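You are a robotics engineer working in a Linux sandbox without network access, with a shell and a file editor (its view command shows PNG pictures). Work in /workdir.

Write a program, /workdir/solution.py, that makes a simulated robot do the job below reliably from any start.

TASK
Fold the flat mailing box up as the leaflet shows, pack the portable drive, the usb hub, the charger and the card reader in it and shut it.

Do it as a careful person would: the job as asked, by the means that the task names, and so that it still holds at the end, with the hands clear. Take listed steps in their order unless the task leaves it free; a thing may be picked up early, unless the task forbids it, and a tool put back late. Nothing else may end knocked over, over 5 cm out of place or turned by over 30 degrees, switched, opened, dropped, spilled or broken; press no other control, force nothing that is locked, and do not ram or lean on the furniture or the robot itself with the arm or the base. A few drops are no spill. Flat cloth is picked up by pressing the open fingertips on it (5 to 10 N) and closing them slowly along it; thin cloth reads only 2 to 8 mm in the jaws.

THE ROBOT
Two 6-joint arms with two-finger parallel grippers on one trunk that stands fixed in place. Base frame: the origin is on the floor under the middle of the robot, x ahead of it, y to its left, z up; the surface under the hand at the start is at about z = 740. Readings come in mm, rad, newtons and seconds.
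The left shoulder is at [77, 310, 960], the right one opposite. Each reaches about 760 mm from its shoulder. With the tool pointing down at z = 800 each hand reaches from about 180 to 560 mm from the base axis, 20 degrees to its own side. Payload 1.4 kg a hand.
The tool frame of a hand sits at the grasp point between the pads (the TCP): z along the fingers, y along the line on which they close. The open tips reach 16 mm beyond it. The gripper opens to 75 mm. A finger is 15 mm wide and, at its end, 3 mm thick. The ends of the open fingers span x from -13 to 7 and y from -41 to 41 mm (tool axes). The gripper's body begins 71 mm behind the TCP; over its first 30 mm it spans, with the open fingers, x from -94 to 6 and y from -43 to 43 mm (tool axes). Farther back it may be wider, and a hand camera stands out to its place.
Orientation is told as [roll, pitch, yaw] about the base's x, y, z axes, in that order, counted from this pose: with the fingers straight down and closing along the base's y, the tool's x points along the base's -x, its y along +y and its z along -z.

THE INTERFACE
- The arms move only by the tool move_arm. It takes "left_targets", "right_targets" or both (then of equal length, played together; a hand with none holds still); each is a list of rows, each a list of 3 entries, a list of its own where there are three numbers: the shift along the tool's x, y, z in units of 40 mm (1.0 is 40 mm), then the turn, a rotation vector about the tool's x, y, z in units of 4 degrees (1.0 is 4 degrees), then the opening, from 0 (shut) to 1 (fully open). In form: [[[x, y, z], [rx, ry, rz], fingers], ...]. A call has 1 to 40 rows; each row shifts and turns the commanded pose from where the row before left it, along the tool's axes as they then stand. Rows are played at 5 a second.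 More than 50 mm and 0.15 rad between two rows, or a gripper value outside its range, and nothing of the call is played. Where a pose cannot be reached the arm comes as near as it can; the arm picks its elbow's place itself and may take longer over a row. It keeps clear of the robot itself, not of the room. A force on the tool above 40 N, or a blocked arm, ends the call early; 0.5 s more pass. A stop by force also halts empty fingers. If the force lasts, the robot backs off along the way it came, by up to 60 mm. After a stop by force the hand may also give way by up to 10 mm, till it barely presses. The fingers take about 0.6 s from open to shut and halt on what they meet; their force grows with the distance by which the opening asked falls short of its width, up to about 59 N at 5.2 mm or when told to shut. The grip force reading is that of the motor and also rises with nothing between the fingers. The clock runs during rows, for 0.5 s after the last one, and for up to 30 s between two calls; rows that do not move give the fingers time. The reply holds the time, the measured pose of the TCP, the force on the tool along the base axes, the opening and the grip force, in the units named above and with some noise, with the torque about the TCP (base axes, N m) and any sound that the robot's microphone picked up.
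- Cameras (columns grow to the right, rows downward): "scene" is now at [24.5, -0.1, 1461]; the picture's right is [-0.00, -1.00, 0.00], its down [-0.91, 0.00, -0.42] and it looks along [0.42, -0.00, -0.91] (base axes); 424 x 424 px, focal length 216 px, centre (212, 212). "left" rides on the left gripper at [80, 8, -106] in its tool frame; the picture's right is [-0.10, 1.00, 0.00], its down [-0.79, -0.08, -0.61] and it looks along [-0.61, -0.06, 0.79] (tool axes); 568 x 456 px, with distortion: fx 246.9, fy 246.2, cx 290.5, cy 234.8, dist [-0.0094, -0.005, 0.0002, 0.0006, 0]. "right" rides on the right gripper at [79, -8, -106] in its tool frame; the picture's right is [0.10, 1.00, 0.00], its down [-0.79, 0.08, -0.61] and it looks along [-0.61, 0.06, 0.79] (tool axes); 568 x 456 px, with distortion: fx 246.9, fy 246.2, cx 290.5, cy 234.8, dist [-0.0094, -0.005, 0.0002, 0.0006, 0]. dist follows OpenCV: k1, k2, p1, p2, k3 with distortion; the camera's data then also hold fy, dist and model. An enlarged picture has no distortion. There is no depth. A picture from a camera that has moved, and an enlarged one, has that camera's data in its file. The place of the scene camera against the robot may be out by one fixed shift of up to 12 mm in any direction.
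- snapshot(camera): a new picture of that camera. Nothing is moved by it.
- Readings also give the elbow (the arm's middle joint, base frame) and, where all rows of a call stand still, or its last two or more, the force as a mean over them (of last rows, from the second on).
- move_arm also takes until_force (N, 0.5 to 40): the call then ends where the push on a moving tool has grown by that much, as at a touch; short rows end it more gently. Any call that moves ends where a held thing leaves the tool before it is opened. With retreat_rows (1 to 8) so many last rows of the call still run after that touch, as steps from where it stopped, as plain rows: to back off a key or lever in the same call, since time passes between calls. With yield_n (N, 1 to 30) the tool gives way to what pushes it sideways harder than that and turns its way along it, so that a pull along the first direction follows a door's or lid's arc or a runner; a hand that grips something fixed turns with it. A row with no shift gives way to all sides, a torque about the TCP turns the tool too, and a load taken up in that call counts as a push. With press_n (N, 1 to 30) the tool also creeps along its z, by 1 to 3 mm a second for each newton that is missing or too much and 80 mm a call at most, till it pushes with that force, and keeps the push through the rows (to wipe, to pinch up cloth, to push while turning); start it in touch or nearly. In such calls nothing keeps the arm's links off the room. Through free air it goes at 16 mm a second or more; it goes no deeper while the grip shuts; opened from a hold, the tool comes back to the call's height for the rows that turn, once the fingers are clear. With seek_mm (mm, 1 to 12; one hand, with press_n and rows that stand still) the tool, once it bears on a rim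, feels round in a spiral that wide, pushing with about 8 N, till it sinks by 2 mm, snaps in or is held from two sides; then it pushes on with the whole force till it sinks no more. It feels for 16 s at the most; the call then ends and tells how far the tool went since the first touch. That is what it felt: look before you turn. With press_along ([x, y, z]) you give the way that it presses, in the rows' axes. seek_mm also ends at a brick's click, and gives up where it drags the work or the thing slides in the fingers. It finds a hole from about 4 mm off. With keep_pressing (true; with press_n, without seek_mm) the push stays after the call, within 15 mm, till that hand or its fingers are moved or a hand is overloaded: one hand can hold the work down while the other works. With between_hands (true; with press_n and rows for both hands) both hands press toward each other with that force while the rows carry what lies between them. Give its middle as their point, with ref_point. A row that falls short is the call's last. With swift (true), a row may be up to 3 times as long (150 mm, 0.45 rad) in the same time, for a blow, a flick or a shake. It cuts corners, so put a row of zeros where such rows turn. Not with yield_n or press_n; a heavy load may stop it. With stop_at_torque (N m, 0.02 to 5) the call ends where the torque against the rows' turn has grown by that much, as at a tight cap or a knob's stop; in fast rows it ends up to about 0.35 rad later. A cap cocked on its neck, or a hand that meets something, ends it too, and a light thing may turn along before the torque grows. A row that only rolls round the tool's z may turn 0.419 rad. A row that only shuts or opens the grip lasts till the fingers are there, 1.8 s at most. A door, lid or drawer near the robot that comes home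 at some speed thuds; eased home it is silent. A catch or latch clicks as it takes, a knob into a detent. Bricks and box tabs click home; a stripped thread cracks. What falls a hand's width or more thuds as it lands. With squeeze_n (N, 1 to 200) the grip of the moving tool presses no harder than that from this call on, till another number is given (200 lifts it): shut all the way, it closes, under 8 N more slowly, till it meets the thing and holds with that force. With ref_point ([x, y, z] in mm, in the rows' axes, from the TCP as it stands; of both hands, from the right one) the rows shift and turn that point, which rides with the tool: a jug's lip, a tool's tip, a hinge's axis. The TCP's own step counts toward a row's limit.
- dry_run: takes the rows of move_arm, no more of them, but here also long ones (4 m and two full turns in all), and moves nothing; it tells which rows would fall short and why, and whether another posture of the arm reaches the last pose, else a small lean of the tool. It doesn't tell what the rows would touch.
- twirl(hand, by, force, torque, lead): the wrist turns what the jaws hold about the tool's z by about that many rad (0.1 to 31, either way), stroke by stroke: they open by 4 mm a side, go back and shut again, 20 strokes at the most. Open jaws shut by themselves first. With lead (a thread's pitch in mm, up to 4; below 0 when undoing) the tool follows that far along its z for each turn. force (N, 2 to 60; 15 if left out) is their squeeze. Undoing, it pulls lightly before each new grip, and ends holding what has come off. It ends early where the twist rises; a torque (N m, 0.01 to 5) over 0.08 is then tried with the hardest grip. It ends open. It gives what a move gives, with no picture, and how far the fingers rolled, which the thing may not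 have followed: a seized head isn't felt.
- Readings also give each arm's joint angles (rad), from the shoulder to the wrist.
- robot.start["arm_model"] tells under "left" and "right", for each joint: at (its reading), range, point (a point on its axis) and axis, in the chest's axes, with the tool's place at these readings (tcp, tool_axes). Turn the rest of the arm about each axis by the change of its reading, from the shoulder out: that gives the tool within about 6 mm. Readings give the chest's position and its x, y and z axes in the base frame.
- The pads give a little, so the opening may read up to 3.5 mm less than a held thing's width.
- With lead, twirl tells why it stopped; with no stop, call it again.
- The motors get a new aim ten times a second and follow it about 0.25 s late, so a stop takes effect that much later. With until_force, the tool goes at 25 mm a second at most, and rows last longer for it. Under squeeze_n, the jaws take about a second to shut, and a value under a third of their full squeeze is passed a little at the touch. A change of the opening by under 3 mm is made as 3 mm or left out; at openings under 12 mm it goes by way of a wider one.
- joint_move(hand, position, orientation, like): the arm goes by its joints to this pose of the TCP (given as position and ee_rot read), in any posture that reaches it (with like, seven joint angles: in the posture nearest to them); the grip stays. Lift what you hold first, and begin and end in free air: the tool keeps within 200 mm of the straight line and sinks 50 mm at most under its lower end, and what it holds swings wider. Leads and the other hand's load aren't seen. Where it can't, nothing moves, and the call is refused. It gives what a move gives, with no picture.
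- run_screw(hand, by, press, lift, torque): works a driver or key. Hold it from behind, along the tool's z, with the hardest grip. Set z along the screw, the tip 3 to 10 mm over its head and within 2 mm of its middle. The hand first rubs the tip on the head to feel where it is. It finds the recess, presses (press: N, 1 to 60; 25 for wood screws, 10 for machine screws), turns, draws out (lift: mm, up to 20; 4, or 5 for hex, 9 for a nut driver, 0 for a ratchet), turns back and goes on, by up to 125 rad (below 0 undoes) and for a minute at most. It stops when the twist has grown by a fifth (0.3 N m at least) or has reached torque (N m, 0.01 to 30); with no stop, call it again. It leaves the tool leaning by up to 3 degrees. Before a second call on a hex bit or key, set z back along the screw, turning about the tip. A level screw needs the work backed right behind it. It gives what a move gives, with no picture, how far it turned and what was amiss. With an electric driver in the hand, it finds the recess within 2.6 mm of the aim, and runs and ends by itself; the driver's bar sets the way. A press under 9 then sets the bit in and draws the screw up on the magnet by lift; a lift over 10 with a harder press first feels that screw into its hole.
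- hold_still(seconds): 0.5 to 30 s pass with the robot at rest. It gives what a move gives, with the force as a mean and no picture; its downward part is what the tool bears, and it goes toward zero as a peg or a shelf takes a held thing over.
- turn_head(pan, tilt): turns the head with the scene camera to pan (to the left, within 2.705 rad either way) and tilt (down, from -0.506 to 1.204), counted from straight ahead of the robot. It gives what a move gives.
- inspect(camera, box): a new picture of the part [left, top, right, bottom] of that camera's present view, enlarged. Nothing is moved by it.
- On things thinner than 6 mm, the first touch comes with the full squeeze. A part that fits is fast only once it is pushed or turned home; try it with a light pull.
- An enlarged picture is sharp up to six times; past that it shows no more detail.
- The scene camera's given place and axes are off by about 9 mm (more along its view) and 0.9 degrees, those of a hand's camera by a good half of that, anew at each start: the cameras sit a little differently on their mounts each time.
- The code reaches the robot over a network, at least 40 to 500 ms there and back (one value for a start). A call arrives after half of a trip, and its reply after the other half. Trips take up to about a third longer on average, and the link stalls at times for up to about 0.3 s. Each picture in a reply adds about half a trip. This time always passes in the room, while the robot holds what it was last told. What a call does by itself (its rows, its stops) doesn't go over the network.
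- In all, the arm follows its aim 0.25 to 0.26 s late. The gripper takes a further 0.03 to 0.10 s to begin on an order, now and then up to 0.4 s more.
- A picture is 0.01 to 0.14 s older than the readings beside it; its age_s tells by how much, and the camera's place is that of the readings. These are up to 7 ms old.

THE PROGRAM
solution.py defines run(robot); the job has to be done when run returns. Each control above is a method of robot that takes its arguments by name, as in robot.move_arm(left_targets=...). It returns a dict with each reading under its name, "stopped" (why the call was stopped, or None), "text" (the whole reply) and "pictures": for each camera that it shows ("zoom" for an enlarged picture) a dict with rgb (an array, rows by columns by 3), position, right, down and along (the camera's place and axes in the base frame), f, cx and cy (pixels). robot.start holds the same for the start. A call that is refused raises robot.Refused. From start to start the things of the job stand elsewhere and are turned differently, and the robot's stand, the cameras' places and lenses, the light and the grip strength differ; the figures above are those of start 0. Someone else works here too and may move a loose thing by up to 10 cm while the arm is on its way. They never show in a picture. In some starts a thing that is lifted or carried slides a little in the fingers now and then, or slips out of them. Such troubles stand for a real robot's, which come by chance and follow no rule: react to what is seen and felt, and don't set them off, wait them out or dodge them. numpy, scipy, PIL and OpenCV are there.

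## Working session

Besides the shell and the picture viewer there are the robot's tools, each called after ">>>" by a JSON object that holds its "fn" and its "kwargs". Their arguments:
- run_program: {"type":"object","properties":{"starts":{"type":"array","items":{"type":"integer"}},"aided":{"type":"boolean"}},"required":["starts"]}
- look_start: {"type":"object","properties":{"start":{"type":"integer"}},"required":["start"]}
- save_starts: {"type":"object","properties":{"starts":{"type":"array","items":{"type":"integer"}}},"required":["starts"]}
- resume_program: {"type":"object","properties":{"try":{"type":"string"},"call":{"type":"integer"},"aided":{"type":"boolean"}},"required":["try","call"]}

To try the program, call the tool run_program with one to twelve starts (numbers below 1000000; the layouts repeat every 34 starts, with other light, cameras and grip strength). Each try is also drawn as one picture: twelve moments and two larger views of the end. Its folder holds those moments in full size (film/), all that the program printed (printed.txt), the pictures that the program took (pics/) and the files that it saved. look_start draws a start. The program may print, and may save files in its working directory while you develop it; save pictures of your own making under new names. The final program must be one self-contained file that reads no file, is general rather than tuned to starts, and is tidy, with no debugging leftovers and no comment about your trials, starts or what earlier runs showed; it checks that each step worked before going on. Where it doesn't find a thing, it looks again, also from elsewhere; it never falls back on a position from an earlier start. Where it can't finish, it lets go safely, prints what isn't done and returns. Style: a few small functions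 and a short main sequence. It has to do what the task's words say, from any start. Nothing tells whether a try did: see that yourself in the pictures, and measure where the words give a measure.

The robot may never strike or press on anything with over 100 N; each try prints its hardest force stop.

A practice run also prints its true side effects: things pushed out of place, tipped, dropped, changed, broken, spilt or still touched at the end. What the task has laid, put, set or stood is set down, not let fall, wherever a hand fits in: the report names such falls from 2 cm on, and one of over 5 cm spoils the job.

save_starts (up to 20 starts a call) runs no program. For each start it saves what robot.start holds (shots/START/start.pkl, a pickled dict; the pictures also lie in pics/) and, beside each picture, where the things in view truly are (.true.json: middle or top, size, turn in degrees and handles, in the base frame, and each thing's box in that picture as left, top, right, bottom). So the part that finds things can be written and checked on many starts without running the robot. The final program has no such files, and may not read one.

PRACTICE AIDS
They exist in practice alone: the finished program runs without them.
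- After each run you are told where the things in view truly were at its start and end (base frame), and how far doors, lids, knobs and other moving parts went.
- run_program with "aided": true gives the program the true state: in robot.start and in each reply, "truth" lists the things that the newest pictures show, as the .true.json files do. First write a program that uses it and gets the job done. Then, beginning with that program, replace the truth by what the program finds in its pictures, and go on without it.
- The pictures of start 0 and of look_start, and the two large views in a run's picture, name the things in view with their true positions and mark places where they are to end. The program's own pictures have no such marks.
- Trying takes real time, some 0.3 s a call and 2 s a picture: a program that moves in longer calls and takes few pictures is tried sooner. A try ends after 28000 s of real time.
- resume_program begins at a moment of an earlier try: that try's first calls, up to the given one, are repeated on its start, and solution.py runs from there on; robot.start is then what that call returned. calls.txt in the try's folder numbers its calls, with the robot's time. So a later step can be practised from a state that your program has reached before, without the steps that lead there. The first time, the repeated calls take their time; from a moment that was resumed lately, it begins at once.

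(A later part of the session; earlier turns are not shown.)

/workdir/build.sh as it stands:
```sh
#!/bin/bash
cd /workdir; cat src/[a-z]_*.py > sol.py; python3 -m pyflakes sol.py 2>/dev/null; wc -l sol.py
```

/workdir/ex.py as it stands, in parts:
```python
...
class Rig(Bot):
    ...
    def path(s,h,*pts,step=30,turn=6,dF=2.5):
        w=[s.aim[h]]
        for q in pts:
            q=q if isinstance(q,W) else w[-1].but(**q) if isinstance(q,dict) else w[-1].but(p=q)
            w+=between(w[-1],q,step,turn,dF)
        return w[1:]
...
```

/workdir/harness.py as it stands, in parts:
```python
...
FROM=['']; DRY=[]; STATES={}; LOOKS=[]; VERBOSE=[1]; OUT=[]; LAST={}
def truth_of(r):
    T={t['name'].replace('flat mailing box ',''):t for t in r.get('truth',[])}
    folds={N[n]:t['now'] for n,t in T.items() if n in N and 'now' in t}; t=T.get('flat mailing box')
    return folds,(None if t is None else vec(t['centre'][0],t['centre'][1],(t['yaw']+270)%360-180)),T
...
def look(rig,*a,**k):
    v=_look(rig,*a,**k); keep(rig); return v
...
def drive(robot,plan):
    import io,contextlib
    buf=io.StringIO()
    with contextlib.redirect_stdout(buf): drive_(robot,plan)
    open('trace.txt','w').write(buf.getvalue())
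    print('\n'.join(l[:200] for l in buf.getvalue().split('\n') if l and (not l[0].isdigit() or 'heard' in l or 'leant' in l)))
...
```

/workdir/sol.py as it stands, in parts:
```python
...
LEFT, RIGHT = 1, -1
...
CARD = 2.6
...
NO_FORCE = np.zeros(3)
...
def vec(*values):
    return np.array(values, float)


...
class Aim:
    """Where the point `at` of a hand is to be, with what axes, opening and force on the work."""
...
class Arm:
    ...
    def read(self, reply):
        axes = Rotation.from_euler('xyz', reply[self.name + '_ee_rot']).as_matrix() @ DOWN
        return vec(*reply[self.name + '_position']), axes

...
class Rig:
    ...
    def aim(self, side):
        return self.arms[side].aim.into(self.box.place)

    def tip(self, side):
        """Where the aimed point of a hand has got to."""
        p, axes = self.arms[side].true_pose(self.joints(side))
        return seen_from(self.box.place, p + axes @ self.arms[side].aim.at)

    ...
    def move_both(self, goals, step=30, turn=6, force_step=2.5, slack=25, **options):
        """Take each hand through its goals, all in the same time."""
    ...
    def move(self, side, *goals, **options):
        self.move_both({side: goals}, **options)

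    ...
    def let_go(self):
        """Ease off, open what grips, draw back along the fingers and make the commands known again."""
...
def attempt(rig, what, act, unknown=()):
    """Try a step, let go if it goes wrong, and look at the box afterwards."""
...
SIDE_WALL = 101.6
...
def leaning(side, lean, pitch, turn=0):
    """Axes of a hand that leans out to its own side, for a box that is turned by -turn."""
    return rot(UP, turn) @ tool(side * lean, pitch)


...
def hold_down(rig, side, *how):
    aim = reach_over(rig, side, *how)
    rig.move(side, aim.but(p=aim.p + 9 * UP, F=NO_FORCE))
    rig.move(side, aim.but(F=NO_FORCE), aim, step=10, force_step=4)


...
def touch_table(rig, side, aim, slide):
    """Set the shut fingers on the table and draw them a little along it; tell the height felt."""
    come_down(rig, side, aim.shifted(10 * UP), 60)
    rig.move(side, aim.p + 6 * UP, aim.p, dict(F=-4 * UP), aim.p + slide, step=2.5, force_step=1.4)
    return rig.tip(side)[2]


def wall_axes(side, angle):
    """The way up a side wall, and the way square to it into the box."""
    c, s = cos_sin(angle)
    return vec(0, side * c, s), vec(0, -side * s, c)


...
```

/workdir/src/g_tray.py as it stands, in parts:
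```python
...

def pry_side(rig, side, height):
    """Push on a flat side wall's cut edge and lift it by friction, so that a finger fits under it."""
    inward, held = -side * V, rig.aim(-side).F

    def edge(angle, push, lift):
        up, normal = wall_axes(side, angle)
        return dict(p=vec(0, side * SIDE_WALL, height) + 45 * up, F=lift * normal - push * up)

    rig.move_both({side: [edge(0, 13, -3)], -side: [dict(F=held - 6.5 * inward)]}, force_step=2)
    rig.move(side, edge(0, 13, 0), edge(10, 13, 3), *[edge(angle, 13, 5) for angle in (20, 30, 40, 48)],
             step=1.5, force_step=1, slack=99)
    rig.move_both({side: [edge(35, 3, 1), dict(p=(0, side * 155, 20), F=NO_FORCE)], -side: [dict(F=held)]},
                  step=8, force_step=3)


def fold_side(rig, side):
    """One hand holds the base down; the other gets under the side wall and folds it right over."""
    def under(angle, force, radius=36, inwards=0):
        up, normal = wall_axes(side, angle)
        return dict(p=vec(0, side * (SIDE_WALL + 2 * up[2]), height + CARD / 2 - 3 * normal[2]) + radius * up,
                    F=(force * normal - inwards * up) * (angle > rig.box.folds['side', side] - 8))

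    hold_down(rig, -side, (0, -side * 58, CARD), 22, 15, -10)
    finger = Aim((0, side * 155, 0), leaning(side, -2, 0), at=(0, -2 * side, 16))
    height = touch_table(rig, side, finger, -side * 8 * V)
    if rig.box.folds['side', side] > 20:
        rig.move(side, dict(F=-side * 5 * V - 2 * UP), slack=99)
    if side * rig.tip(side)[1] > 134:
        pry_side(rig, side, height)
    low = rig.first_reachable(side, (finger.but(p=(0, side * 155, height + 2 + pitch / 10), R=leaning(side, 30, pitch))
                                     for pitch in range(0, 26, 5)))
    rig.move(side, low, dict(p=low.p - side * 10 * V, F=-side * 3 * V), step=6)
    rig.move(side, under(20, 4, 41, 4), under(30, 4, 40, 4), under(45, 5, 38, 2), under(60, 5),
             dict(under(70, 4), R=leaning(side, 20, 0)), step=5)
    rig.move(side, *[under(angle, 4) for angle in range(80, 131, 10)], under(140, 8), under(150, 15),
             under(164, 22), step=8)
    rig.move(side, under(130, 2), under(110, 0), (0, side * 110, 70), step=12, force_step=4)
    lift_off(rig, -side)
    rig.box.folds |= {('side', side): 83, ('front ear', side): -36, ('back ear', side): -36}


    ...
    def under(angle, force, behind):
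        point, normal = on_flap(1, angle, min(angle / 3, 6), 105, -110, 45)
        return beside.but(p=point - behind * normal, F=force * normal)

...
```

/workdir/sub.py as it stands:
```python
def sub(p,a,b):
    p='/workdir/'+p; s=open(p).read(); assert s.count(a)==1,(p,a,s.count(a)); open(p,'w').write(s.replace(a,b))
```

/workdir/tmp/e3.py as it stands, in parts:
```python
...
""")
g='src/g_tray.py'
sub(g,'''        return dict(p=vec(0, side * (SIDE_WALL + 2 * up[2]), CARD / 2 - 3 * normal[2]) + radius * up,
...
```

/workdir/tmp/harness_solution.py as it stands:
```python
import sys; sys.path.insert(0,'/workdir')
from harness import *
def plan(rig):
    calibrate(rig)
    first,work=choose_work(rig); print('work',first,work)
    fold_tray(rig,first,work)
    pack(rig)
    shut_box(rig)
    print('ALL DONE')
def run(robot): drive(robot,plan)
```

```bash
cd /workdir && grep -v "^[0-9]* HOVER" runs/110_start43/trace.txt | cut -c1-220 | tail -90; echo; grep -n "fold_side\|pry_side\|touch_table" runs/110_start52/trace.txt | cut -c1-200 | head -30
```

```text
2 park:717 @419,22,-30 dri:367,247,8,y-98 hub:573,193,9,y-77 cha:293,-268,10,y-20 rea:467,-271,8,y-17 
4 t5 LOOK q0.62 [409.   17.  -28.8] true-[10.   5.  -1.2]  0.2s
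5 t5 LOOK q0.86 [409.8  16.8 -28.8] true-[ 9.2  5.2 -1.2]  0.1s
73 t102 LOOK q0.87 [409.8  16.8 -28.8] true-[ 9.2  5.2 -1.2]  0.1s
141 t206 LOOK q0.87 [409.8  16.8 -28.8] true-[ 9.2  5.2 -1.2]  0.1s
work -1 [391.  25.   0.]
160 carry:1487 l[50 224 38] lag[3 3 -2] F[-3 -1 1] o54.1  
161 carry:1488 l[52 226 10] lag[0 1 -4] F[-1 -1 1] o54.1  
162 carry:1489 l[51 227 8] lag[1 0 -1] F[-2 0 0] o30.9  
163 carry:1493 l[52 225 31] lag[1 2 2] F[0 -1 0] o30.9 hub:572,193,32,y-77,t1 
164 carry:1493 l[-12 227 31] lag[2 2 2] F[3 1 -1] o30.9 hub:517,224,32,y-76,t1 
165 carry:1493 l[-11 228 7] lag[1 1 -1] F[0 0 3] o30.9 hub:519,224,9,y-76 
166 carry:1498 l[-11 228 7] lag[2 1 0] F[-1 0 3] o30.9  
167 carry:1499 l[-13 227 4] lag[3 2 3] F[-3 0 2] o38.1 hub:519,227,9,y-76 
168 carry:1500 l[-11 229 97] lag[1 0 0] F[0 0 -1] o38.1  
170 t235 LOOK q0.86 [414.4  24.7 -28.8] true-[ 4.6 -2.7 -1.2]  0.1s
181 hold_down:988 l[0 58 12] lag[0 0 0] F[-2 -1 0]  
182 hold_down:989 l[-3 59 -1] lag[3 -1 4] F[-1 2 23]  
184 come_down:1005 r[-4 -155 6] lag[4 0 4] F[0 -1 0]  
185 touch_table:1011 r[-5 -156 1] lag[5 9 -1] F[0 -2 6]  
186 pry_side:1082 r[-3 -141 2] lag[3 -6 -1] F[-1 -12 4] l[-3 56 -1] lag[3 2 4] F[1 6 22]  
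187 pry_side:1083 r[17 -48 45] lag[-17 -84 -11] F[-1 -1 0] RS=8 
188 pry_side:1085 r[1 -153 20] lag[-1 -2 0] F[1 2 -1] l[-3 59 -2] lag[3 -1 4] F[1 1 22]  
189 fold_side:1105 r[4 -143 4] lag[-4 -2 -2] F[0 -5 2] RS=4 
190 fold_side:1106 r[2 -135 26] lag[-2 19 8] F[0 -9 0] RS=34 
191 fold_side:1108 r[-2 -140 -1] lag[2 72 16] F[4 -14 30] RS=1 @419,25,-30 
folding the side walls up: the right hand is not where it should be
192 let_go:729 l[-14 72 111] lag[14 -14 -108] F[0 0 0] RS=9 
194 let_go:729 r[-4 -147 111] lag[4 80 -96] F[0 0 -1]  
197 t286 LOOK q0.87 [414.4  27.7 -29.5] true-[ 4.6 -1.7 -0.5] RS=10(9) RFE=4(nan) RBE=0(0) 0.4s
199 hold_down:988 l[-1 58 10] lag[1 0 1] F[0 -1 0]  
200 hold_down:989 l[-3 60 -1] lag[3 -2 4] F[0 1 22]  
202 come_down:1005 r[-1 -156 9] lag[1 1 1] F[0 1 1]  
203 touch_table:1011 r[-3 -156 0] lag[3 9 0] F[0 -2 5]  
204 pry_side:1082 r[-2 -141 2] lag[2 -5 -1] F[-1 -14 3] l[-3 56 -2] lag[3 2 4] F[0 6 23]  
205 pry_side:1083 r[18 -37 58] lag[-18 -95 -25] F[0 -2 1] RS=56 
folding the side walls up: the right hand is not where it should be
206 let_go:729 l[-15 67 106] lag[15 -9 -103] F[-1 0 -1]  
208 let_go:729 r[9 -55 167] lag[-9 -77 -133] F[-1 -1 -1]  
211 t321 LOOK q0.88 [414.4  27.7 -29.5] true-[ 4.6 -1.7 -0.5] RS=56(56) RFE=1(nan) RBE=2(0) 0.5s
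213 hold_down:988 l[-3 60 12] lag[3 -2 -1] F[-2 0 1]  
214 hold_down:989 l[-5 61 -1] lag[5 -3 4] F[0 0 22]  
216 come_down:1005 r[-1 -156 11] lag[1 1 -1] F[1 -1 1]  
217 touch_table:1011 r[-1 -156 1] lag[1 9 -1] F[0 -2 6]  
218 fold_side:1100 r[3 -128 5] lag[-3 -19 -5] F[0 -2 2] RS=64 
219 fold_side:1105 r[6 -130 9] lag[-6 -15 -6] F[-1 -1 1] RS=56 
220 fold_side:1106 r[8 -85 54] lag[-8 -31 -19] F[-2 -2 0]  
folding the side walls up: the right hand is not where it should be
221 let_go:729 l[-14 70 109] lag[14 -12 -106] F[-2 0 0]  
223 let_go:729 r[6 -109 165] lag[-6 -7 -130] F[0 0 -1]  
226 t353 LOOK q0.87 [414.4  27.7 -29.5] true-[ 4.6 -1.7 -0.5] RS=56(56) RFE=0(nan) RBE=2(0) 0.4s
228 hold_down:988 l[-1 61 8] lag[1 -3 4] F[-2 -1 -1]  
229 hold_down:989 l[-2 61 -2] lag[2 -3 4] F[-1 0 24]  
231 come_down:1005 r[-2 -155 9] lag[2 0 1] F[0 -1 0]  
232 touch_table:1011 r[-2 -155 1] lag[2 8 -1] F[1 -2 5]  
233 fold_side:1100 r[2 -129 4] lag[-2 -18 -4] F[0 -4 3] RS=63 
234 fold_side:1105 r[6 -130 10] lag[-6 -15 -8] F[0 -1 1] RS=56 
235 fold_side:1106 r[8 -85 53] lag[-8 -31 -19] F[-1 -2 0]  
folding the side walls up: the right hand is not where it should be
236 let_go:729 l[-12 70 110] lag[12 -12 -107] F[-2 -1 -1]  
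238 let_go:729 r[6 -108 161] lag[-6 -8 -127] F[0 0 0]  
241 t385 LOOK q0.87 [414.4  27.7 -29.5] true-[ 4.6 -1.7 -0.5] RS=56(56) RFE=0(nan) RBE=2(0) 0.3s
ENDED GiveUp('folding the side walls up') [('plan', 6), ('fold_tray', 1810), ('ensure', 1796)]
end t=385 calls=241 real=461 cpu=21

33:183 touch_table:1011 l[-3 154 0] lag[3 -7 0] F[0 3 5]  
34:184 pry_side:1082 l[-2 140 1] lag[2 6 -1] F[0 13 2] r[-4 -54 -3] lag[4 -4 5] F[0 -6 22]  
35:185 pry_side:1083 l[-2 134 24] lag[2 -2 10] F[-1 14 1] LS=30 
36:186 pry_side:1085 l[0 153 20] lag[0 2 0] F[1 -1 0] r[-5 -59 -5] lag[5 1 7] F[1 -1 23] LS=9 
37:187 fold_side:1105 l[3 142 5] lag[-3 3 -2] F[-1 4 1]  
38:188 fold_side:1106 l[2 109 42] lag[-2 7 -8] F[-1 5 3] LS=77 
39:189 fold_side:1108 l[1 67 18] lag[-1 0 -3] F[0 7 23] LS=151 LBE=-41 LFE=-41 
40:190 fold_side:1110 l[-2 111 69] lag[2 -1 1] F[1 0 -1] LS=82 LFE=-34 LBE=-34 
60:223 touch_table:1011 r[-3 -153 0] lag[3 6 0] F[0 -1 4]  
61:224 pry_side:1082 r[-2 -140 1] lag[2 -7 -1] F[-3 -13 3] l[-4 58 0] lag[4 0 3] F[0 8 24]  
62:225 pry_side:1083 r[-2 -134 21] lag[2 3 12] F[0 -12 0] RS=26 
63:226 pry_side:1085 r[-3 -156 19] lag[3 1 1] F[0 1 0] l[-6 62 -2] lag[6 -4 4] F[1 1 24] RS=8 
64:227 fold_side:1105 r[0 -142 4] lag[0 -3 -3] F[0 -4 0]  
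65:228 fold_side:1106 r[0 -116 40] lag[0 0 -6] F[-1 -5 2] RS=67 
66:229 fold_side:1108 r[-2 -70 16] lag[2 2 -2] F[0 -5 22] RS=149 RFE=-33 RBE=-33 
67:230 fold_side:1110 r[-1 -111 69] lag[1 1 1] F[-1 0 0] RS=80 RFE=-23 RBE=-23 
293:534 touch_table:1011 l[187 150 1] lag[3 -1 2] F[0 1 5]  
313:557 touch_table:1011 r[185 -152 0] lag[5 3 3] F[-2 -1 5]  
342:591 touch_table:1011 r[307 -5 1] lag[-4 5 2] F[1 0 5]  
```

View /workdir/runs/110_start43/film.png

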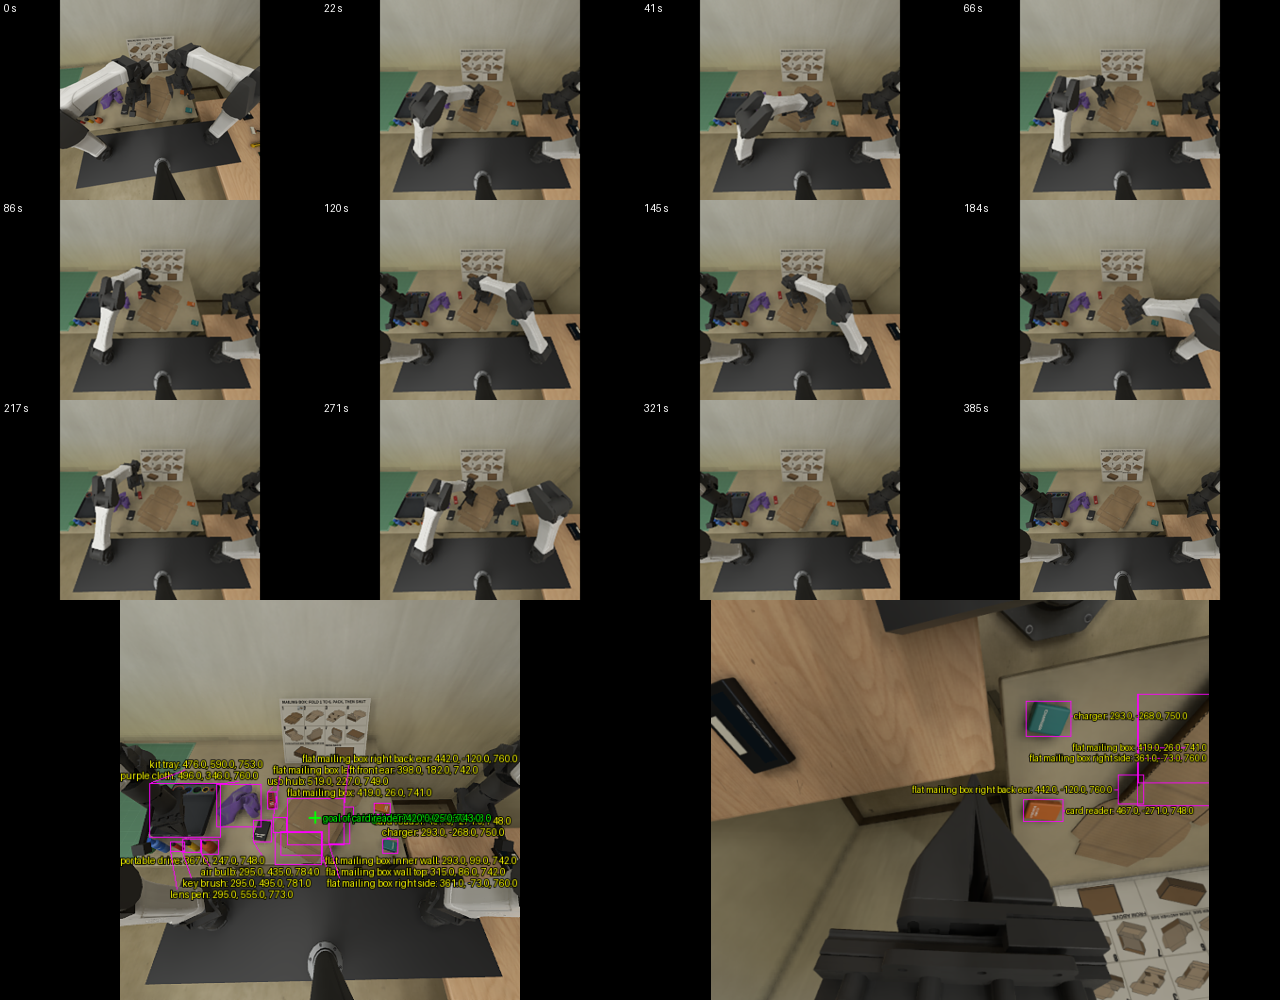

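```bash
cd /workdir && cat > tmp/pry.py <<'EOF'
import glob,re,sys
for f in sorted(glob.glob('runs/*/trace.txt'),key=lambda f:int(f.split('/')[1].split('_')[0])):
    if int(f.split('/')[1].split('_')[0])<int(sys.argv[1]): continue
    L=open(f).read().split('\n')
    for i,l in enumerate(L):
        if ' pry_side:' in l and ' pry_side:' not in L[i-1]:
            out=[]
            for m in L[i-1:i+6]:
                if not re.search('pry_side|fold_side|touch_table',m): break
                p=re.search(r'([lr])\[([^\]]*)\]',m); a=re.search(r'[LR]S=(-?\d+)',m)
                out.append(f"{' '.join(p[2].split()[1:]):>8}{'/'+a[1] if a else '':4}")
            print(f"{f.split('/')[1]:12}",re.search(r'([lr])\[',l)[1],'|'.join(out))
EOF
python3 tmp/pry.py 92
```

```text
095_start3   l   155 -1    |   142 0    |  133 28/36 |  154 20/13 |   142 4/11 |  109 39/78 |   68 14/155
095_start3   r  -156 -1    |  -141 0    | -132 26/34 | -155 17/12 |  -139 2    | -113 37/70 |  -71 16/148
095_start7   r  -151 -3    | -139 -4    | -134 17/24 | -155 18/8  |  -142 3/6  | -118 40/65 |  -68 15/149
095_start7   l    154 2    |   141 3    |  135 24/28 |  154 19/9  |   142 7    |  121 39/60 |   72 18/149
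095_start2   r  -154 -2    | -139 -1    | -136 16/21 | -156 13/6  |  -143 4/4  |  -95 40/7  |   -54 1    
095_start2   r  -154 -2    | -140 -2    | -128 26/45 | -156 16/20 |  -139 5/17 | -114 34/70 |  -73 15/148
095_start2   l    153 1    |   141 1    |  136 21/25 |  154 18/7  |   143 4    |  120 39/62 |   72 16/149
095_start1   l   153 -1    |   141 0    |  134 24/32 |  156 14/12 |   142 3    |  111 39/74 |   70 17/150
095_start1   r   -154 2    |  -141 2    | -133 26/33 | -155 19/13 |  -142 6    | -110 40/76 |  -68 19/154
098_start12  l    157 0    |   140 2    |   42 51/10 |  155 22    |   142 4    |  126 33/51 |   83 13/145
098_start12  r  -153 -1    | -141 -1    | -132 27/37 | -154 21/15 |  -140 1    | -113 35/72 |  -70 17/150
098_start9   r   -157 1    |  -141 2    | -133 27/33 | -154 21/11 |  -142 6/9  | -117 40/65 |  -68 18/152
098_start9   l    153 0    |   141 0    |  136 21/26 |  154 16/8  |   142 3    |  112 41/73 |   68 17/151
100_start13  r   -155 0    |  -140 0    | -134 21/26 | -154 18/8  |  -141 4    | -115 41/68 |  -68 18/152
100_start13  l    152 1    |   141 2    |  135 21/26 |  154 18/8  |   143 5    |  114 43/71 |   69 19/153
100_start12  l    157 0    |   140 2    |  132 28/36 |  154 21/13 |   142 4/10 |  108 40/78 |   69 17/153
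100_start12  r  -152 -1    |  -140 0    | -131 27/37 | -154 19/14 |  -139 2    | -112 36/71 |  -68 17/151
100_start14  r   -154 0    |  -140 1    | -132 27/35 | -155 20/13 |  -140 5    | -111 38/73 |  -69 19/150
100_start14  l    153 1    |   141 2    |  132 28    |  155 20    |   141 5    |  111 38    |   69 19    
100_start10  r   -150 0    |  -139 0    | -128 30/42 | -156 20/17 |  -137 3    | -110 35/73 |  -68 17/150
100_start10  l    161 0    |   141 1    |  136 19/23 |  162 15/6  |   143 4    |  132 29/42 |  140 -2/4  
100_start10  l    154 1    |   141 2    |   51 49/63 |  149 22/44 |   135 9/48 |  101 45/91 |   64 18/153
101_start15  r  -155 -1    |  -141 0    | -133 24/32 | -155 20/11 |  -144 2    | -109 39/78 |  -67 13/161
101_start15  l    153 0    |   142 0    |  134 25/33 |  155 19/12 |   143 3/10 |  110 40/77 |   68 18/153
101_start17  l    151 0    |   141 1    |  135 20/25 |  155 18/7  |   143 3    |  111 41/75 |   68 18/151
101_start17  r   -154 1    |  -140 2    | -135 22/26 | -156 18/8  |  -143 4/6  | -118 40/64 |  -72 17/149
101_start13  r   -154 0    |  -140 0    | -134 21/27 | -155 18/8  |  -142 4    | -110 43/75 |  -68 18/152
101_start13  l    154 1    |   141 2    |  134 24/30 |  155 19/11 |   142 5/9  |  110 43/76 |   67 19/153
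101_start10  r   -151 0    |  -139 0    | -128 30/42 | -154 19/17 |  -138 3    | -111 35/72 |  -68 17/150
101_start10  l    155 0    |   141 1    |  134 24/30 |  156 19/10 |   143 5/8  |  112 43/73 |   67 18/151
102_start4   r   -152 0    |  -141 1    | -131 28/37 | -155 19/14 |  -140 4    | -109 38/76 |  -67 17/152
102_start4   l    153 1    |   140 2    |  135 22/26 |  156 18/8  |   143 4    |  115 40/70 |   70 18/150
102_start18  l    153 0    |   140 1    |  134 22/28 |  155 19/9  |   142 5    |  110 42/75 |   68 17/150
102_start18  r   -153 0    |  -139 1    | -134 21/25 | -156 18/7  |  -141 3    | -118 39/63 |  -71 16/148
102_start6   r   -153 0    |  -139 1    | -131 27/35 | -155 18/13 |  -140 5/11 | -114 39/68 |  -67 18/151
102_start6   l    154 0    |   141 1    |  135 22/29 |  156 18/9  |   143 4/7  |  110 41/77 |   66 18/152
102_start19  r   -153 2    |  -141 3    | -129 32/41 | -155 17/16 |  -138 6    | -112 36/70 |  -72 18/152
102_start19  l    153 0    |   141 2    |  132 28/36 |  154 20/14 |   141 4    |  111 39/75 |   68 18/151
108_start45  r   -158 0    |  -141 1    | -135 23/28 | -156 18/9  |  -143 3/6  | -122 37/58 |  -74 14/148
108_start45  l   153 -1    |   142 0    |  136 22/28 |  155 18/10 |   143 3    |  111 40/76 |   67 17/151
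108_start14  r   -155 0    |  -141 1    | -133 25/33 | -154 19/12 |  -141 5    | -110 41/76 |  -67 18/152
108_start14  l    153 1    |   141 2    |  136 22/26 |  156 17/8  |   143 5/7  |  113 42/72 |   68 19/152
108_start43  r  -160 -5    | -139 -5    |  -44 44/11 | -155 21    |  -140 2    |  -89 50/16 
108_start43  r  -159 -5    | -140 -5    |  -39 53/60 | -154 20/45 |  -133 4    |  -89 50/60 
108_start34  r   -153 1    |  -141 1    | -133 26/34 | -155 16/12 |  -141 5    | -112 39/73 |  -69 17/153
108_start34  l   154 -1    |  142 -1    |  136 19/27 |  155 19/9  |   144 2    |  112 40/75 |   64 14/161
110_start14  r   -154 0    |  -141 0    | -131 28/36 | -154 19/14 |  -140 5    | -111 38/74 |  -68 18/151
110_start14  l    152 1    |   141 2    |  135 22/27 |  156 19/9  |   142 4    |  110 41/76 |   69 19/151
110_start43  r   -156 1    |  -141 2    |  -48 45/8  | -153 20    |  -143 4/4  | -135 26/34 | -140 -1/1  
110_start43  r   -156 0    |  -141 2    |  -37 58/56 
110_start52  l    154 0    |   140 1    |  134 24/30 |  153 20/9  |   142 5    |  109 42/77 |   67 18/151
110_start52  r   -153 0    |  -140 1    | -134 21/26 | -156 19/8  |  -142 4    | -116 40/67 |  -70 16/149
110_start39  r   -152 0    |  -142 0    | -135 21/27 | -153 18/8  |  -143 3    | -110 42/77 |  -68 17/156
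110_start39  l    153 0    |   142 1    |  135 23/28 |  155 19/10 |   143 3/8  |  110 41/77 |   68 17/150
```

```bash
cd /workdir && cat sub.py && python3 - <<'EOF'
from sub import sub
import re
s=open('src/g_tray.py').read()
old=s[s.index("    def under(angle, force, radius=36, inwards=0):"):s.index("    hold_down(rig, -side, (0, -side * 58")]
new='''    def under(angle, force, radius=36, inwards=0):
        (up, normal), share = wall_axes(side, angle), np.clip((angle - rest) / (15 + 0.6 * rest), 0, 1)
        return dict(p=vec(0, side * (SIDE_WALL + 2 * up[2]), height + CARD / 2 - 3 * normal[2]) + radius * up,
                    F=share * (force * normal - inwards * up))

    rest = max(rig.box.folds['side', side], 0)
'''
s=s.replace(old,new).replace("    if rig.box.folds['side', side] > 20:\n","    if rest > 20:\n")
open('src/g_tray.py','w').write(s)
EOF
./build.sh; cat > solution.py <<'EOF'
import sys; sys.path.insert(0,'/workdir')
from harness import *
FROM[0]='110_start43'
def plan(rig):
    side=RIGHT
    attempt(rig,'side',lambda: fold_side(rig,side),[('side', side), ('front ear', side), ('back ear', side)])
def run(robot): drive(robot,plan)
EOF
```

```text
def sub(p,a,b):
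    p='/workdir/'+p; s=open(p).read(); assert s.count(a)==1,(p,a,s.count(a)); open(p,'w').write(s.replace(a,b))
1854 sol.py
```

>>> {"fn": "resume_program", "kwargs": {"try": "110_start43", "call": 211, "aided": true}}

```text
start 43: the program ran to its end; ended at 356 s after 14 calls; force stops 0; side effects: none; picture: runs/111_start43/film.png
truly, at the start (base frame, mm): flat mailing box middle [419.0, 22.0, 741.0], turned -120.0 degrees; portable drive middle [367.0, 247.0, 748.0], turned -98.0 degrees; flat mailing box inside top [420.0, 21.0, 743.0], turned -120.0 degrees; usb hub middle [573.0, 193.0, 749.0], turned -77.0 degrees; charger middle [293.0, -268.0, 750.0], turned -20.0 degrees; card reader middle [467.0, -271.0, 748.0], turned -17.0 degrees; flat mailing box inner wall middle [292.0, 94.0, 741.0], turned to 0.0 degrees (shut 90.0, open 0.0); flat mailing box wall top middle [314.0, 82.0, 741.0], turned to -0.0 degrees (shut 90.0, open 0.0); flat mailing box right side middle [357.0, -86.0, 741.0], turned to 0.0 degrees (shut 90.0, open 0.0); flat mailing box front wall middle [337.0, 69.0, 741.0], turned to -0.0 degrees (shut 90.0, open 0.0); flat mailing box right front ear middle [273.0, -38.0, 741.0], turned to -0.0 degrees (shut 90.0, open 0.0); flat mailing box right back ear middle [439.0, -132.0, 741.0], turned to 0.0 degrees (shut 90.0, open 0.0); flat mailing box left front ear middle [396.0, 178.0, 741.0], turned to -0.0 degrees (shut 90.0, open 0.0); flat mailing box right lid wing middle [524.0, -169.0, 741.0], turned to 0.0 degrees (shut 90.0, open 0.0); flat mailing box left side middle [480.0, 130.0, 741.0], turned to 0.0 degrees (shut 90.0, open 0.0); flat mailing box back wall middle [501.0, -24.0, 741.0],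 turned to -0.0 degrees (shut 90.0, open 0.0)
truly, at the end (base frame, mm): flat mailing box middle [419.0, 26.0, 741.0], turned -120.0 degrees; portable drive middle [367.0, 247.0, 748.0], turned -98.0 degrees; flat mailing box inside top [421.0, 25.0, 743.0], turned -120.0 degrees; usb hub middle [519.0, 227.0, 749.0], turned -76.0 degrees; charger middle [293.0, -268.0, 750.0], turned -20.0 degrees; card reader middle [467.0, -271.0, 748.0], turned -17.0 degrees; air bulb middle [295.0, 435.0, 784.0], turned -90.0 degrees; key brush middle [295.0, 495.0, 781.0], turned -90.0 degrees; lens pen middle [295.0, 555.0, 773.0], turned -90.0 degrees; purple cloth middle [496.0, 346.0, 760.0], its own corners [[442.0, 272.0, 742.0], [510.0, 319.0, 741.0], [621.0, 341.0, 741.0], [391.0, 427.0, 741.0]], 31% lying open; flat mailing box left front ear middle [398.0, 181.0, 742.0], turned to 0.0 degrees (shut 90.0, open 0.0); flat mailing box inner wall middle [293.0, 99.0, 742.0], turned to -0.0 degrees (shut 90.0, open 0.0); flat mailing box right back ear middle [436.0, -122.0, 762.0], turned to -34.4 degrees (shut 90.0, open 0.0); flat mailing box wall top middle [315.0, 86.0, 742.0], turned to -0.0 degrees (shut 90.0, open 0.0); kit tray middle [476.0, 590.0, 753.0], turned -90.0 degrees; supply tester middle [220.0, -710.0, 751.0], turned -176.0 degrees
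truly, parts that move: flat mailing box inner wall turns from 90 (shut) to 0 (open) degrees: 0 at the start, 0 to 0 on the way, -0 at the end; flat mailing box wall top turns from 90 (shut) to 0 (open) degrees: -0 at the start, -0 to -0 on the way, -0 at the end; flat mailing box right side turns from 90 (shut) to 0 (open) degrees: 0 at the start, 0 to 151 on the way, 81.6 at the end; flat mailing box front wall turns from 90 (shut) to 0 (open) degrees: -0 at the start, -0 to 0.1 on the way, 0.1 at the end; flat mailing box right front ear turns from 90 (shut) to 0 (open) degrees: -0 at the start, -40.5 to -0 on the way, -34.3 at the end; flat mailing box right back ear turns from 90 (shut) to 0 (open) degrees: 0 at the start, -40.5 to 0.1 on the way, -34.4 at the end; flat mailing box left front ear turns from 90 (shut) to 0 (open) degrees: -0 at the start, -0 to -0 on the way, 0 at the end; flat mailing box right lid wing turns from 90 (shut) to 0 (open) degrees: 0 at the start, 0 to 0 on the way, -0 at the end
state from /workdir/runs/110_start43/rigs.pkl 320.8
end t=355 calls=14 real=47 cpu=2
```

```bash
cd /workdir && cat > solution.py <<'EOF'
import sys; sys.path.insert(0,'/workdir')
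from harness import *
FROM[0]='110_start43'
def pry(rig, side, height):
    inward, held = -side * V, rig.aim(-side).F
    def edge(angle, push, lift):
        up, normal = wall_axes(side, angle)
        return dict(p=vec(0, side * SIDE_WALL, height) + 45 * up, F=lift * normal - push * up)
    rig.move_both({side: [edge(0, 13, -3)], -side: [dict(F=held - 6.5 * inward)]}, force_step=2)
    rig.move(side, edge(0, 13, 0), edge(10, 13, 3),step=1.5, force_step=1, slack=99)
    for angle in (20,26,32,38,44,48):
        rig.move(side, edge(angle, 13, 5), step=1.5, force_step=1, slack=99); print('tip',angle,rig.tip(side),truth_of(rig.reply)[0].get(('side',side)))
        if rig.tip(side)[2]-height>23: break
    rig.move_both({side: [edge(35, 3, 1), dict(p=(0, side * 155, 20), F=NO_FORCE)], -side: [dict(F=held)]},
                  step=8, force_step=3)
sol.pry_side=pry
def plan(rig):
  for side in (RIGHT,):
    attempt(rig,'side',lambda: fold_side(rig,side),[('side', side), ('front ear', side), ('back ear', side)])
def run(robot): drive(robot,plan)
EOF
```

```text
(no output)
```

>>> {"fn": "resume_program", "kwargs": {"try": "110_start43", "call": 170, "aided": true}}

```text
start 43: the program ran to its end; ended at 265 s after 14 calls; force stops 0; side effects: none; picture: runs/112_start43/film.png
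truly, at the start (base frame, mm): flat mailing box middle [419.0, 22.0, 741.0], turned -120.0 degrees; portable drive middle [367.0, 247.0, 748.0], turned -98.0 degrees; flat mailing box inside top [420.0, 21.0, 743.0], turned -120.0 degrees; usb hub middle [573.0, 193.0, 749.0], turned -77.0 degrees; charger middle [293.0, -268.0, 750.0], turned -20.0 degrees; card reader middle [467.0, -271.0, 748.0], turned -17.0 degrees; flat mailing box inner wall middle [292.0, 94.0, 741.0], turned to 0.0 degrees (shut 90.0, open 0.0); flat mailing box wall top middle [314.0, 82.0, 741.0], turned to -0.0 degrees (shut 90.0, open 0.0); flat mailing box right side middle [357.0, -86.0, 741.0], turned to 0.0 degrees (shut 90.0, open 0.0); flat mailing box front wall middle [337.0, 69.0, 741.0], turned to -0.0 degrees (shut 90.0, open 0.0); flat mailing box right front ear middle [273.0, -38.0, 741.0], turned to -0.0 degrees (shut 90.0, open 0.0); flat mailing box right back ear middle [439.0, -132.0, 741.0], turned to 0.0 degrees (shut 90.0, open 0.0); flat mailing box left front ear middle [396.0, 178.0, 741.0], turned to -0.0 degrees (shut 90.0, open 0.0); flat mailing box right lid wing middle [524.0, -169.0, 741.0], turned to 0.0 degrees (shut 90.0, open 0.0); flat mailing box left side middle [480.0, 130.0, 741.0], turned to 0.0 degrees (shut 90.0, open 0.0); flat mailing box back wall middle [501.0, -24.0, 741.0], turned to -0.0 degrees (shut 90.0, open 0.0)
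truly, at the end (base frame, mm): flat mailing box middle [418.0, 22.0, 742.0], turned -120.0 degrees; portable drive middle [367.0, 247.0, 748.0], turned -98.0 degrees; flat mailing box inside top [420.0, 21.0, 743.0], turned -120.0 degrees; usb hub middle [519.0, 227.0, 749.0], turned -76.0 degrees; charger middle [293.0, -268.0, 750.0], turned -20.0 degrees; card reader middle [467.0, -271.0, 748.0], turned -17.0 degrees; air bulb middle [295.0, 435.0, 784.0], turned -90.0 degrees; key brush middle [295.0, 495.0, 781.0], turned -90.0 degrees; lens pen middle [295.0, 555.0, 773.0], turned -90.0 degrees; purple cloth middle [496.0, 346.0, 760.0], its own corners [[442.0, 272.0, 742.0], [510.0, 319.0, 741.0], [621.0, 341.0, 741.0], [391.0, 427.0, 741.0]], 31% lying open; flat mailing box left front ear middle [396.0, 178.0, 742.0], turned to 0.0 degrees (shut 90.0, open 0.0); flat mailing box inner wall middle [292.0, 94.0, 742.0], turned to -0.0 degrees (shut 90.0, open 0.0); flat mailing box right back ear middle [439.0, -132.0, 742.0], turned to 0.1 degrees (shut 90.0, open 0.0); supply tester middle [220.0, -710.0, 751.0], turned -176.0 degrees; kit tray middle [476.0, 590.0, 753.0], turned -90.0 degrees; flat mailing box right side middle [357.0, -86.0, 742.0], turned to 0.4 degrees (shut 90.0, open 0.0)
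truly, parts that move: flat mailing box inner wall turns from 90 (shut) to 0 (open) degrees: 0 at the start, 0 to 0 on the way, -0 at the end; flat mailing box wall top turns from 90 (shut) to 0 (open) degrees: -0 at the start, -0 to -0 on the way, -0 at the end; flat mailing box right side turns from 90 (shut) to 0 (open) degrees: 0 at the start, 0 to 0.4 on the way, 0.4 at the end; flat mailing box front wall turns from 90 (shut) to 0 (open) degrees: -0 at the start, -0 to -0 on the way, 0 at the end; flat mailing box right front ear turns from 90 (shut) to 0 (open) degrees: -0 at the start, -0 to -0 on the way, 0 at the end; flat mailing box right back ear turns from 90 (shut) to 0 (open) degrees: 0 at the start, 0 to 0.1 on the way, 0.1 at the end; flat mailing box left front ear turns from 90 (shut) to 0 (open) degrees: -0 at the start, -0 to -0 on the way, 0 at the end; flat mailing box right lid wing turns from 90 (shut) to 0 (open) degrees: 0 at the start, 0 to 0 on the way, -0 at the end
state from /workdir/runs/110_start43/rigs.pkl 234.9
   TROUBLE in play: stopped in row 9 (right hand): the arm was blocked (hand on something outside); the commanded pose is now the measured one
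side: stopped in row 9 (right hand): the arm was blocked (hand on something outside); the commanded pose is now the measured one
end t=265 calls=14 real=39 cpu=1
```

```bash
cd /workdir && cat $(ls -d runs/*_start43 | tail -1)/trace.txt | cut -c1-200
```

```text
state from /workdir/runs/110_start43/rigs.pkl 234.9
1 reach_over:982 @419,22,-30 dri:367,247,8,y-98 hub:519,227,9,y-76 cha:293,-268,10,y-20 rea:467,-271,8,y-17 
2 hold_down:988 l[0 58 12] lag[0 0 0] F[0 0 0]  
3 hold_down:989 l[-3 59 -1] lag[3 -1 4] F[-1 0 23]  
5 come_down:1005 r[-5 -155 5] lag[5 0 5] F[0 1 0]  
6 touch_table:1011 r[-4 -155 0] lag[4 8 0] F[-1 -2 6]  
7 pry:9 r[-4 -141 2] lag[4 -6 -2] F[-2 -13 2] l[-4 55 -1] lag[4 3 4] F[1 6 22]  
   TROUBLE in play: stopped in row 9 (right hand): the arm was blocked (hand on something outside); the commanded pose is now the measured one
8 pry:10 r[-6 -154 7] lag[0 0 0] F[0 0 0]   stopped in row 9 (right hand): the arm was blocked (hand on something outside); the commanded pose is now the measured one
side: stopped in row 9 (right hand): the arm was blocked (hand on something outside); the commanded pose is now the measured one
9 let_go:729 l[-4 66 113] lag[9 -11 -108] F[1 0 -1]  
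11 let_go:729 r[-3 -141 121] lag[-2 -12 -114] F[0 1 0]  
14 t265 LOOK q0.87 [413.9  24.7 -28.8] true-[ 4.1 -2.7 -1.2] RS=-0(0) RFE=8(nan) RBE=0(0) 0.4s
end t=265 calls=14 real=39 cpu=1
```

```bash
cd /workdir && cat > tmp/pryexp.py <<'EOF'
import sys; sys.path.insert(0,'/workdir')
from harness import *
FROM[0]='110_start43'
def trial(rig, side, lean=-2, push=13, lifts=(3,5), angles=(20,30,40,48), step=1.5, pitch=0):
    hold_down(rig, -side, (0, -side * 58, CARD), 22, 15, -10)
    finger = Aim((0, side * 155, 0), leaning(side, lean, pitch), at=(0, -2 * side, 16))
    height = touch_table(rig, side, finger, -side * 8 * V)
    inward, held = -side * V, rig.aim(-side).F
    def edge(angle, push, lift):
        up, normal = wall_axes(side, angle)
        return dict(p=vec(0, side * SIDE_WALL, height) + 45 * up, F=lift * normal - push * up)
    rig.move_both({side: [edge(0, push, -3)], -side: [dict(F=held - push/2 * inward)]}, force_step=2)
    t0=rig.tip(side)
    rig.move(side, edge(0, push, 0), edge(10, push, lifts[0]), *[edge(a,push,lifts[1]) for a in angles],step=step, force_step=1, slack=999)
    print('RESULT',side,height.round(1),t0,rig.tip(side),truth_of(rig.reply)[0].get(('side',side)))
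    rig.let_go(); rig.look(('side',side)); print('REST',truth_of(rig.robot.last)[0].get(('side',side)))
EOF
cat > solution.py <<'EOF'
import sys; sys.path.insert(0,'/workdir/tmp')
from pryexp import *
def plan(rig):
    trial(rig,RIGHT,lean=-9)
def run(robot): drive(robot,plan)
EOF
```

```text
(no output)
```

>>> {"fn": "resume_program", "kwargs": {"try": "110_start43", "call": 170, "aided": true}}

```text
start 43: the program ran to its end; ended at 270 s after 14 calls; force stops 0; side effects: none; picture: runs/113_start43/film.png
truly, at the start (base frame, mm): flat mailing box middle [419.0, 22.0, 741.0], turned -120.0 degrees; portable drive middle [367.0, 247.0, 748.0], turned -98.0 degrees; flat mailing box inside top [420.0, 21.0, 743.0], turned -120.0 degrees; usb hub middle [573.0, 193.0, 749.0], turned -77.0 degrees; charger middle [293.0, -268.0, 750.0], turned -20.0 degrees; card reader middle [467.0, -271.0, 748.0], turned -17.0 degrees; flat mailing box inner wall middle [292.0, 94.0, 741.0], turned to 0.0 degrees (shut 90.0, open 0.0); flat mailing box wall top middle [314.0, 82.0, 741.0], turned to -0.0 degrees (shut 90.0, open 0.0); flat mailing box right side middle [357.0, -86.0, 741.0], turned to 0.0 degrees (shut 90.0, open 0.0); flat mailing box front wall middle [337.0, 69.0, 741.0], turned to -0.0 degrees (shut 90.0, open 0.0); flat mailing box right front ear middle [273.0, -38.0, 741.0], turned to -0.0 degrees (shut 90.0, open 0.0); flat mailing box right back ear middle [439.0, -132.0, 741.0], turned to 0.0 degrees (shut 90.0, open 0.0); flat mailing box left front ear middle [396.0, 178.0, 741.0], turned to -0.0 degrees (shut 90.0, open 0.0); flat mailing box right lid wing middle [524.0, -169.0, 741.0], turned to 0.0 degrees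 (shut 90.0, open 0.0); flat mailing box left side middle [480.0, 130.0, 741.0], turned to 0.0 degrees (shut 90.0, open 0.0); flat mailing box back wall middle [501.0, -24.0, 741.0], turned to -0.0 degrees (shut 90.0, open 0.0)
truly, at the end (base frame, mm): flat mailing box middle [421.0, 25.0, 741.0], turned -119.0 degrees; portable drive middle [367.0, 247.0, 748.0], turned -98.0 degrees; flat mailing box inside top [422.0, 24.0, 743.0], turned -119.0 degrees; usb hub middle [519.0, 227.0, 749.0], turned -76.0 degrees; charger middle [293.0, -268.0, 750.0], turned -20.0 degrees; card reader middle [467.0, -271.0, 748.0], turned -17.0 degrees; air bulb middle [295.0, 435.0, 784.0], turned -90.0 degrees; key brush middle [295.0, 495.0, 781.0], turned -90.0 degrees; lens pen middle [295.0, 555.0, 773.0], turned -90.0 degrees; purple cloth middle [496.0, 346.0, 760.0], its own corners [[442.0, 272.0, 742.0], [510.0, 319.0, 741.0], [621.0, 341.0, 741.0], [391.0, 427.0, 741.0]], 31% lying open; flat mailing box left front ear middle [397.0, 181.0, 742.0], turned to 0.0 degrees (shut 90.0, open 0.0); flat mailing box inner wall middle [294.0, 97.0, 742.0], turned to -0.0 degrees (shut 90.0, open 0.0); flat mailing box right back ear middle [442.0, -128.0, 746.0], turned to 0.0 degrees (shut 90.0, open 0.0); kit tray middle [476.0, 590.0, 753.0], turned -90.0 degrees; flat mailing box wall top middle [316.0, 84.0, 742.0], turned to -0.0 degrees (shut 90.0, open 0.0); flat mailing box right side middle [360.0, -83.0, 746.0], turned to 12.0 degrees (shut 90.0, open 0.0)
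truly, parts that move: flat mailing box inner wall turns from 90 (shut) to 0 (open) degrees: 0 at the start, 0 to 0 on the way, -0 at the end; flat mailing box wall top turns from 90 (shut) to 0 (open) degrees: -0 at the start, -0 to -0 on the way, -0 at the end; flat mailing box right side turns from 90 (shut) to 0 (open) degrees: 0 at the start, 0 to 34.1 on the way, 12 at the end; flat mailing box front wall turns from 90 (shut) to 0 (open) degrees: -0 at the start, -0 to -0 on the way, 0 at the end; flat mailing box right front ear turns from 90 (shut) to 0 (open) degrees: -0 at the start, -0 to -0 on the way, -0 at the end; flat mailing box right back ear turns from 90 (shut) to 0 (open) degrees: 0 at the start, 0 to 0 on the way, 0 at the end; flat mailing box left front ear turns from 90 (shut) to 0 (open) degrees: -0 at the start, -0 to -0 on the way, 0 at the end; flat mailing box right lid wing turns from 90 (shut) to 0 (open) degrees: 0 at the start, 0 to 0 on the way, 0 at the end
state from /workdir/runs/110_start43/rigs.pkl 234.9
RESULT -1 0.4 [  -4.5 -141.     1.5] [  -4.5 -132.6   26.5] 34.1
REST None
end t=269 calls=14 real=50 cpu=1
```

```bash
cd /workdir && cat > solution.py <<'EOF'
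import sys; sys.path.insert(0,'/workdir/tmp')
from pryexp import *
def plan(rig):
    trial(rig,RIGHT,lean=-16)
    trial(rig,LEFT,lean=-16)
def run(robot): drive(robot,plan)
EOF
```

```text
(no output)
```

>>> {"fn": "resume_program", "kwargs": {"try": "110_start43", "call": 170, "aided": true}}

```text
start 43: the program ran to its end; ended at 306 s after 28 calls; force stops 0; side effects: none; picture: runs/114_start43/film.png
truly, at the start (base frame, mm): flat mailing box middle [419.0, 22.0, 741.0], turned -120.0 degrees; portable drive middle [367.0, 247.0, 748.0], turned -98.0 degrees; flat mailing box inside top [420.0, 21.0, 743.0], turned -120.0 degrees; usb hub middle [573.0, 193.0, 749.0], turned -77.0 degrees; charger middle [293.0, -268.0, 750.0], turned -20.0 degrees; card reader middle [467.0, -271.0, 748.0], turned -17.0 degrees; flat mailing box inner wall middle [292.0, 94.0, 741.0], turned to 0.0 degrees (shut 90.0, open 0.0); flat mailing box wall top middle [314.0, 82.0, 741.0], turned to -0.0 degrees (shut 90.0, open 0.0); flat mailing box right side middle [357.0, -86.0, 741.0], turned to 0.0 degrees (shut 90.0, open 0.0); flat mailing box front wall middle [337.0, 69.0, 741.0], turned to -0.0 degrees (shut 90.0, open 0.0); flat mailing box right front ear middle [273.0, -38.0, 741.0], turned to -0.0 degrees (shut 90.0, open 0.0); flat mailing box right back ear middle [439.0, -132.0, 741.0], turned to 0.0 degrees (shut 90.0, open 0.0); flat mailing box left front ear middle [396.0, 178.0, 741.0], turned to -0.0 degrees (shut 90.0, open 0.0); flat mailing box right lid wing middle [524.0, -169.0, 741.0], turned to 0.0 degrees (shut 90.0, open 0.0); flat mailing box left side middle [480.0, 130.0, 741.0], turned to 0.0 degrees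 (shut 90.0, open 0.0); flat mailing box back wall middle [501.0, -24.0, 741.0], turned to -0.0 degrees (shut 90.0, open 0.0)
truly, at the end (base frame, mm): flat mailing box middle [422.0, 27.0, 741.0], turned -119.0 degrees; portable drive middle [367.0, 247.0, 748.0], turned -98.0 degrees; flat mailing box inside top [423.0, 26.0, 743.0], turned -119.0 degrees; usb hub middle [519.0, 227.0, 749.0], turned -76.0 degrees; charger middle [293.0, -268.0, 750.0], turned -20.0 degrees; card reader middle [467.0, -271.0, 748.0], turned -17.0 degrees; air bulb middle [295.0, 435.0, 784.0], turned -90.0 degrees; key brush middle [295.0, 495.0, 781.0], turned -90.0 degrees; lens pen middle [295.0, 555.0, 773.0], turned -90.0 degrees; purple cloth middle [496.0, 346.0, 760.0], its own corners [[442.0, 272.0, 742.0], [510.0, 319.0, 741.0], [621.0, 341.0, 741.0], [391.0, 427.0, 741.0]], 31% lying open; flat mailing box left front ear middle [398.0, 182.0, 745.0], turned to 0.0 degrees (shut 90.0, open 0.0); flat mailing box inner wall middle [295.0, 98.0, 742.0], turned to -0.0 degrees (shut 90.0, open 0.0); flat mailing box wall top middle [317.0, 86.0, 742.0], turned to -0.0 degrees (shut 90.0, open 0.0); flat mailing box right back ear middle [443.0, -127.0, 747.0], turned to 0.0 degrees (shut 90.0, open 0.0); kit tray middle [476.0, 590.0, 753.0], turned -90.0 degrees; flat mailing box right side middle [361.0, -81.0, 747.0], turned to 13.7 degrees (shut 90.0, open 0.0)
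truly, parts that move: flat mailing box inner wall turns from 90 (shut) to 0 (open) degrees: 0 at the start, 0 to 0 on the way, -0 at the end; flat mailing box wall top turns from 90 (shut) to 0 (open) degrees: -0 at the start, -0 to -0 on the way, -0 at the end; flat mailing box right side turns from 90 (shut) to 0 (open) degrees: 0 at the start, 0 to 36.8 on the way, 13.7 at the end; flat mailing box front wall turns from 90 (shut) to 0 (open) degrees: -0 at the start, -0 to 0.1 on the way, 0.1 at the end; flat mailing box right front ear turns from 90 (shut) to 0 (open) degrees: -0 at the start, -0 to -0 on the way, -0 at the end; flat mailing box right back ear turns from 90 (shut) to 0 (open) degrees: 0 at the start, 0 to 0 on the way, 0 at the end; flat mailing box left front ear turns from 90 (shut) to 0 (open) degrees: -0 at the start, -0 to -0 on the way, 0 at the end; flat mailing box right lid wing turns from 90 (shut) to 0 (open) degrees: 0 at the start, 0 to 0 on the way, -0 at the end
state from /workdir/runs/110_start43/rigs.pkl 234.9
RESULT -1 0.4 [  -4.3 -141.6    1. ] [  -4.2 -131.7   27.4] 36.8
REST None
RESULT 1 -0.5 [ -0.2 141.4  -0.6] [  0.4 134.1  22. ] 29.5
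REST None
end t=305 calls=28 real=107 cpu=1
```

```bash
cd /workdir && python3 - <<'EOF'
from sub import sub
sub('src/g_tray.py',"leaning(side, -2, 0), at=(0, -2 * side, 16))","leaning(side, -10, 0), at=(0, -2 * side, 16))")
sub('src/g_tray.py',"def pry_side(rig, side, height):","def pry_side(rig, side, height, rest):")
sub('src/g_tray.py',"""    rig.move(side, edge(0, 13, 0), edge(10, 13, 3), *[edge(angle, 13, 5) for angle in (20, 30, 40, 48)],
""","""    rig.move(side, edge(0, 13, 0), edge(10, 13, 3), *[edge(angle, 13, 5) for angle in np.linspace(20, 48 - rest, 4)],
""")
sub('src/g_tray.py',"        pry_side(rig, side, height)","        pry_side(rig, side, height, min(rest, 20))")
EOF
./build.sh; python3 reach.py | tail -15; cp tmp/harness_solution.py solution.py
```

```text
1854 sol.py
['start3', 'start2', 'start5', 'start7', 'start1', 'start10', 'start12', 'start14', 'start9', 'start13', 'start15', 'start17', 'start18', 'start19', 'start4', 'start6', 'start11', 'start34', 'start43', 'start45', 'start39', 'start52']
[ 351. -100.    0.] {}
[351.  25.   0.] {}
[371. -75.   0.] {('front', 'grip_wall:1030'): '34'}
[391. -50.   0.] {('front', 'move:693'): '34'}
[391.  25.   0.] {}
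[345. -10.   0.] {}
[380.  60. -90.] {}
```

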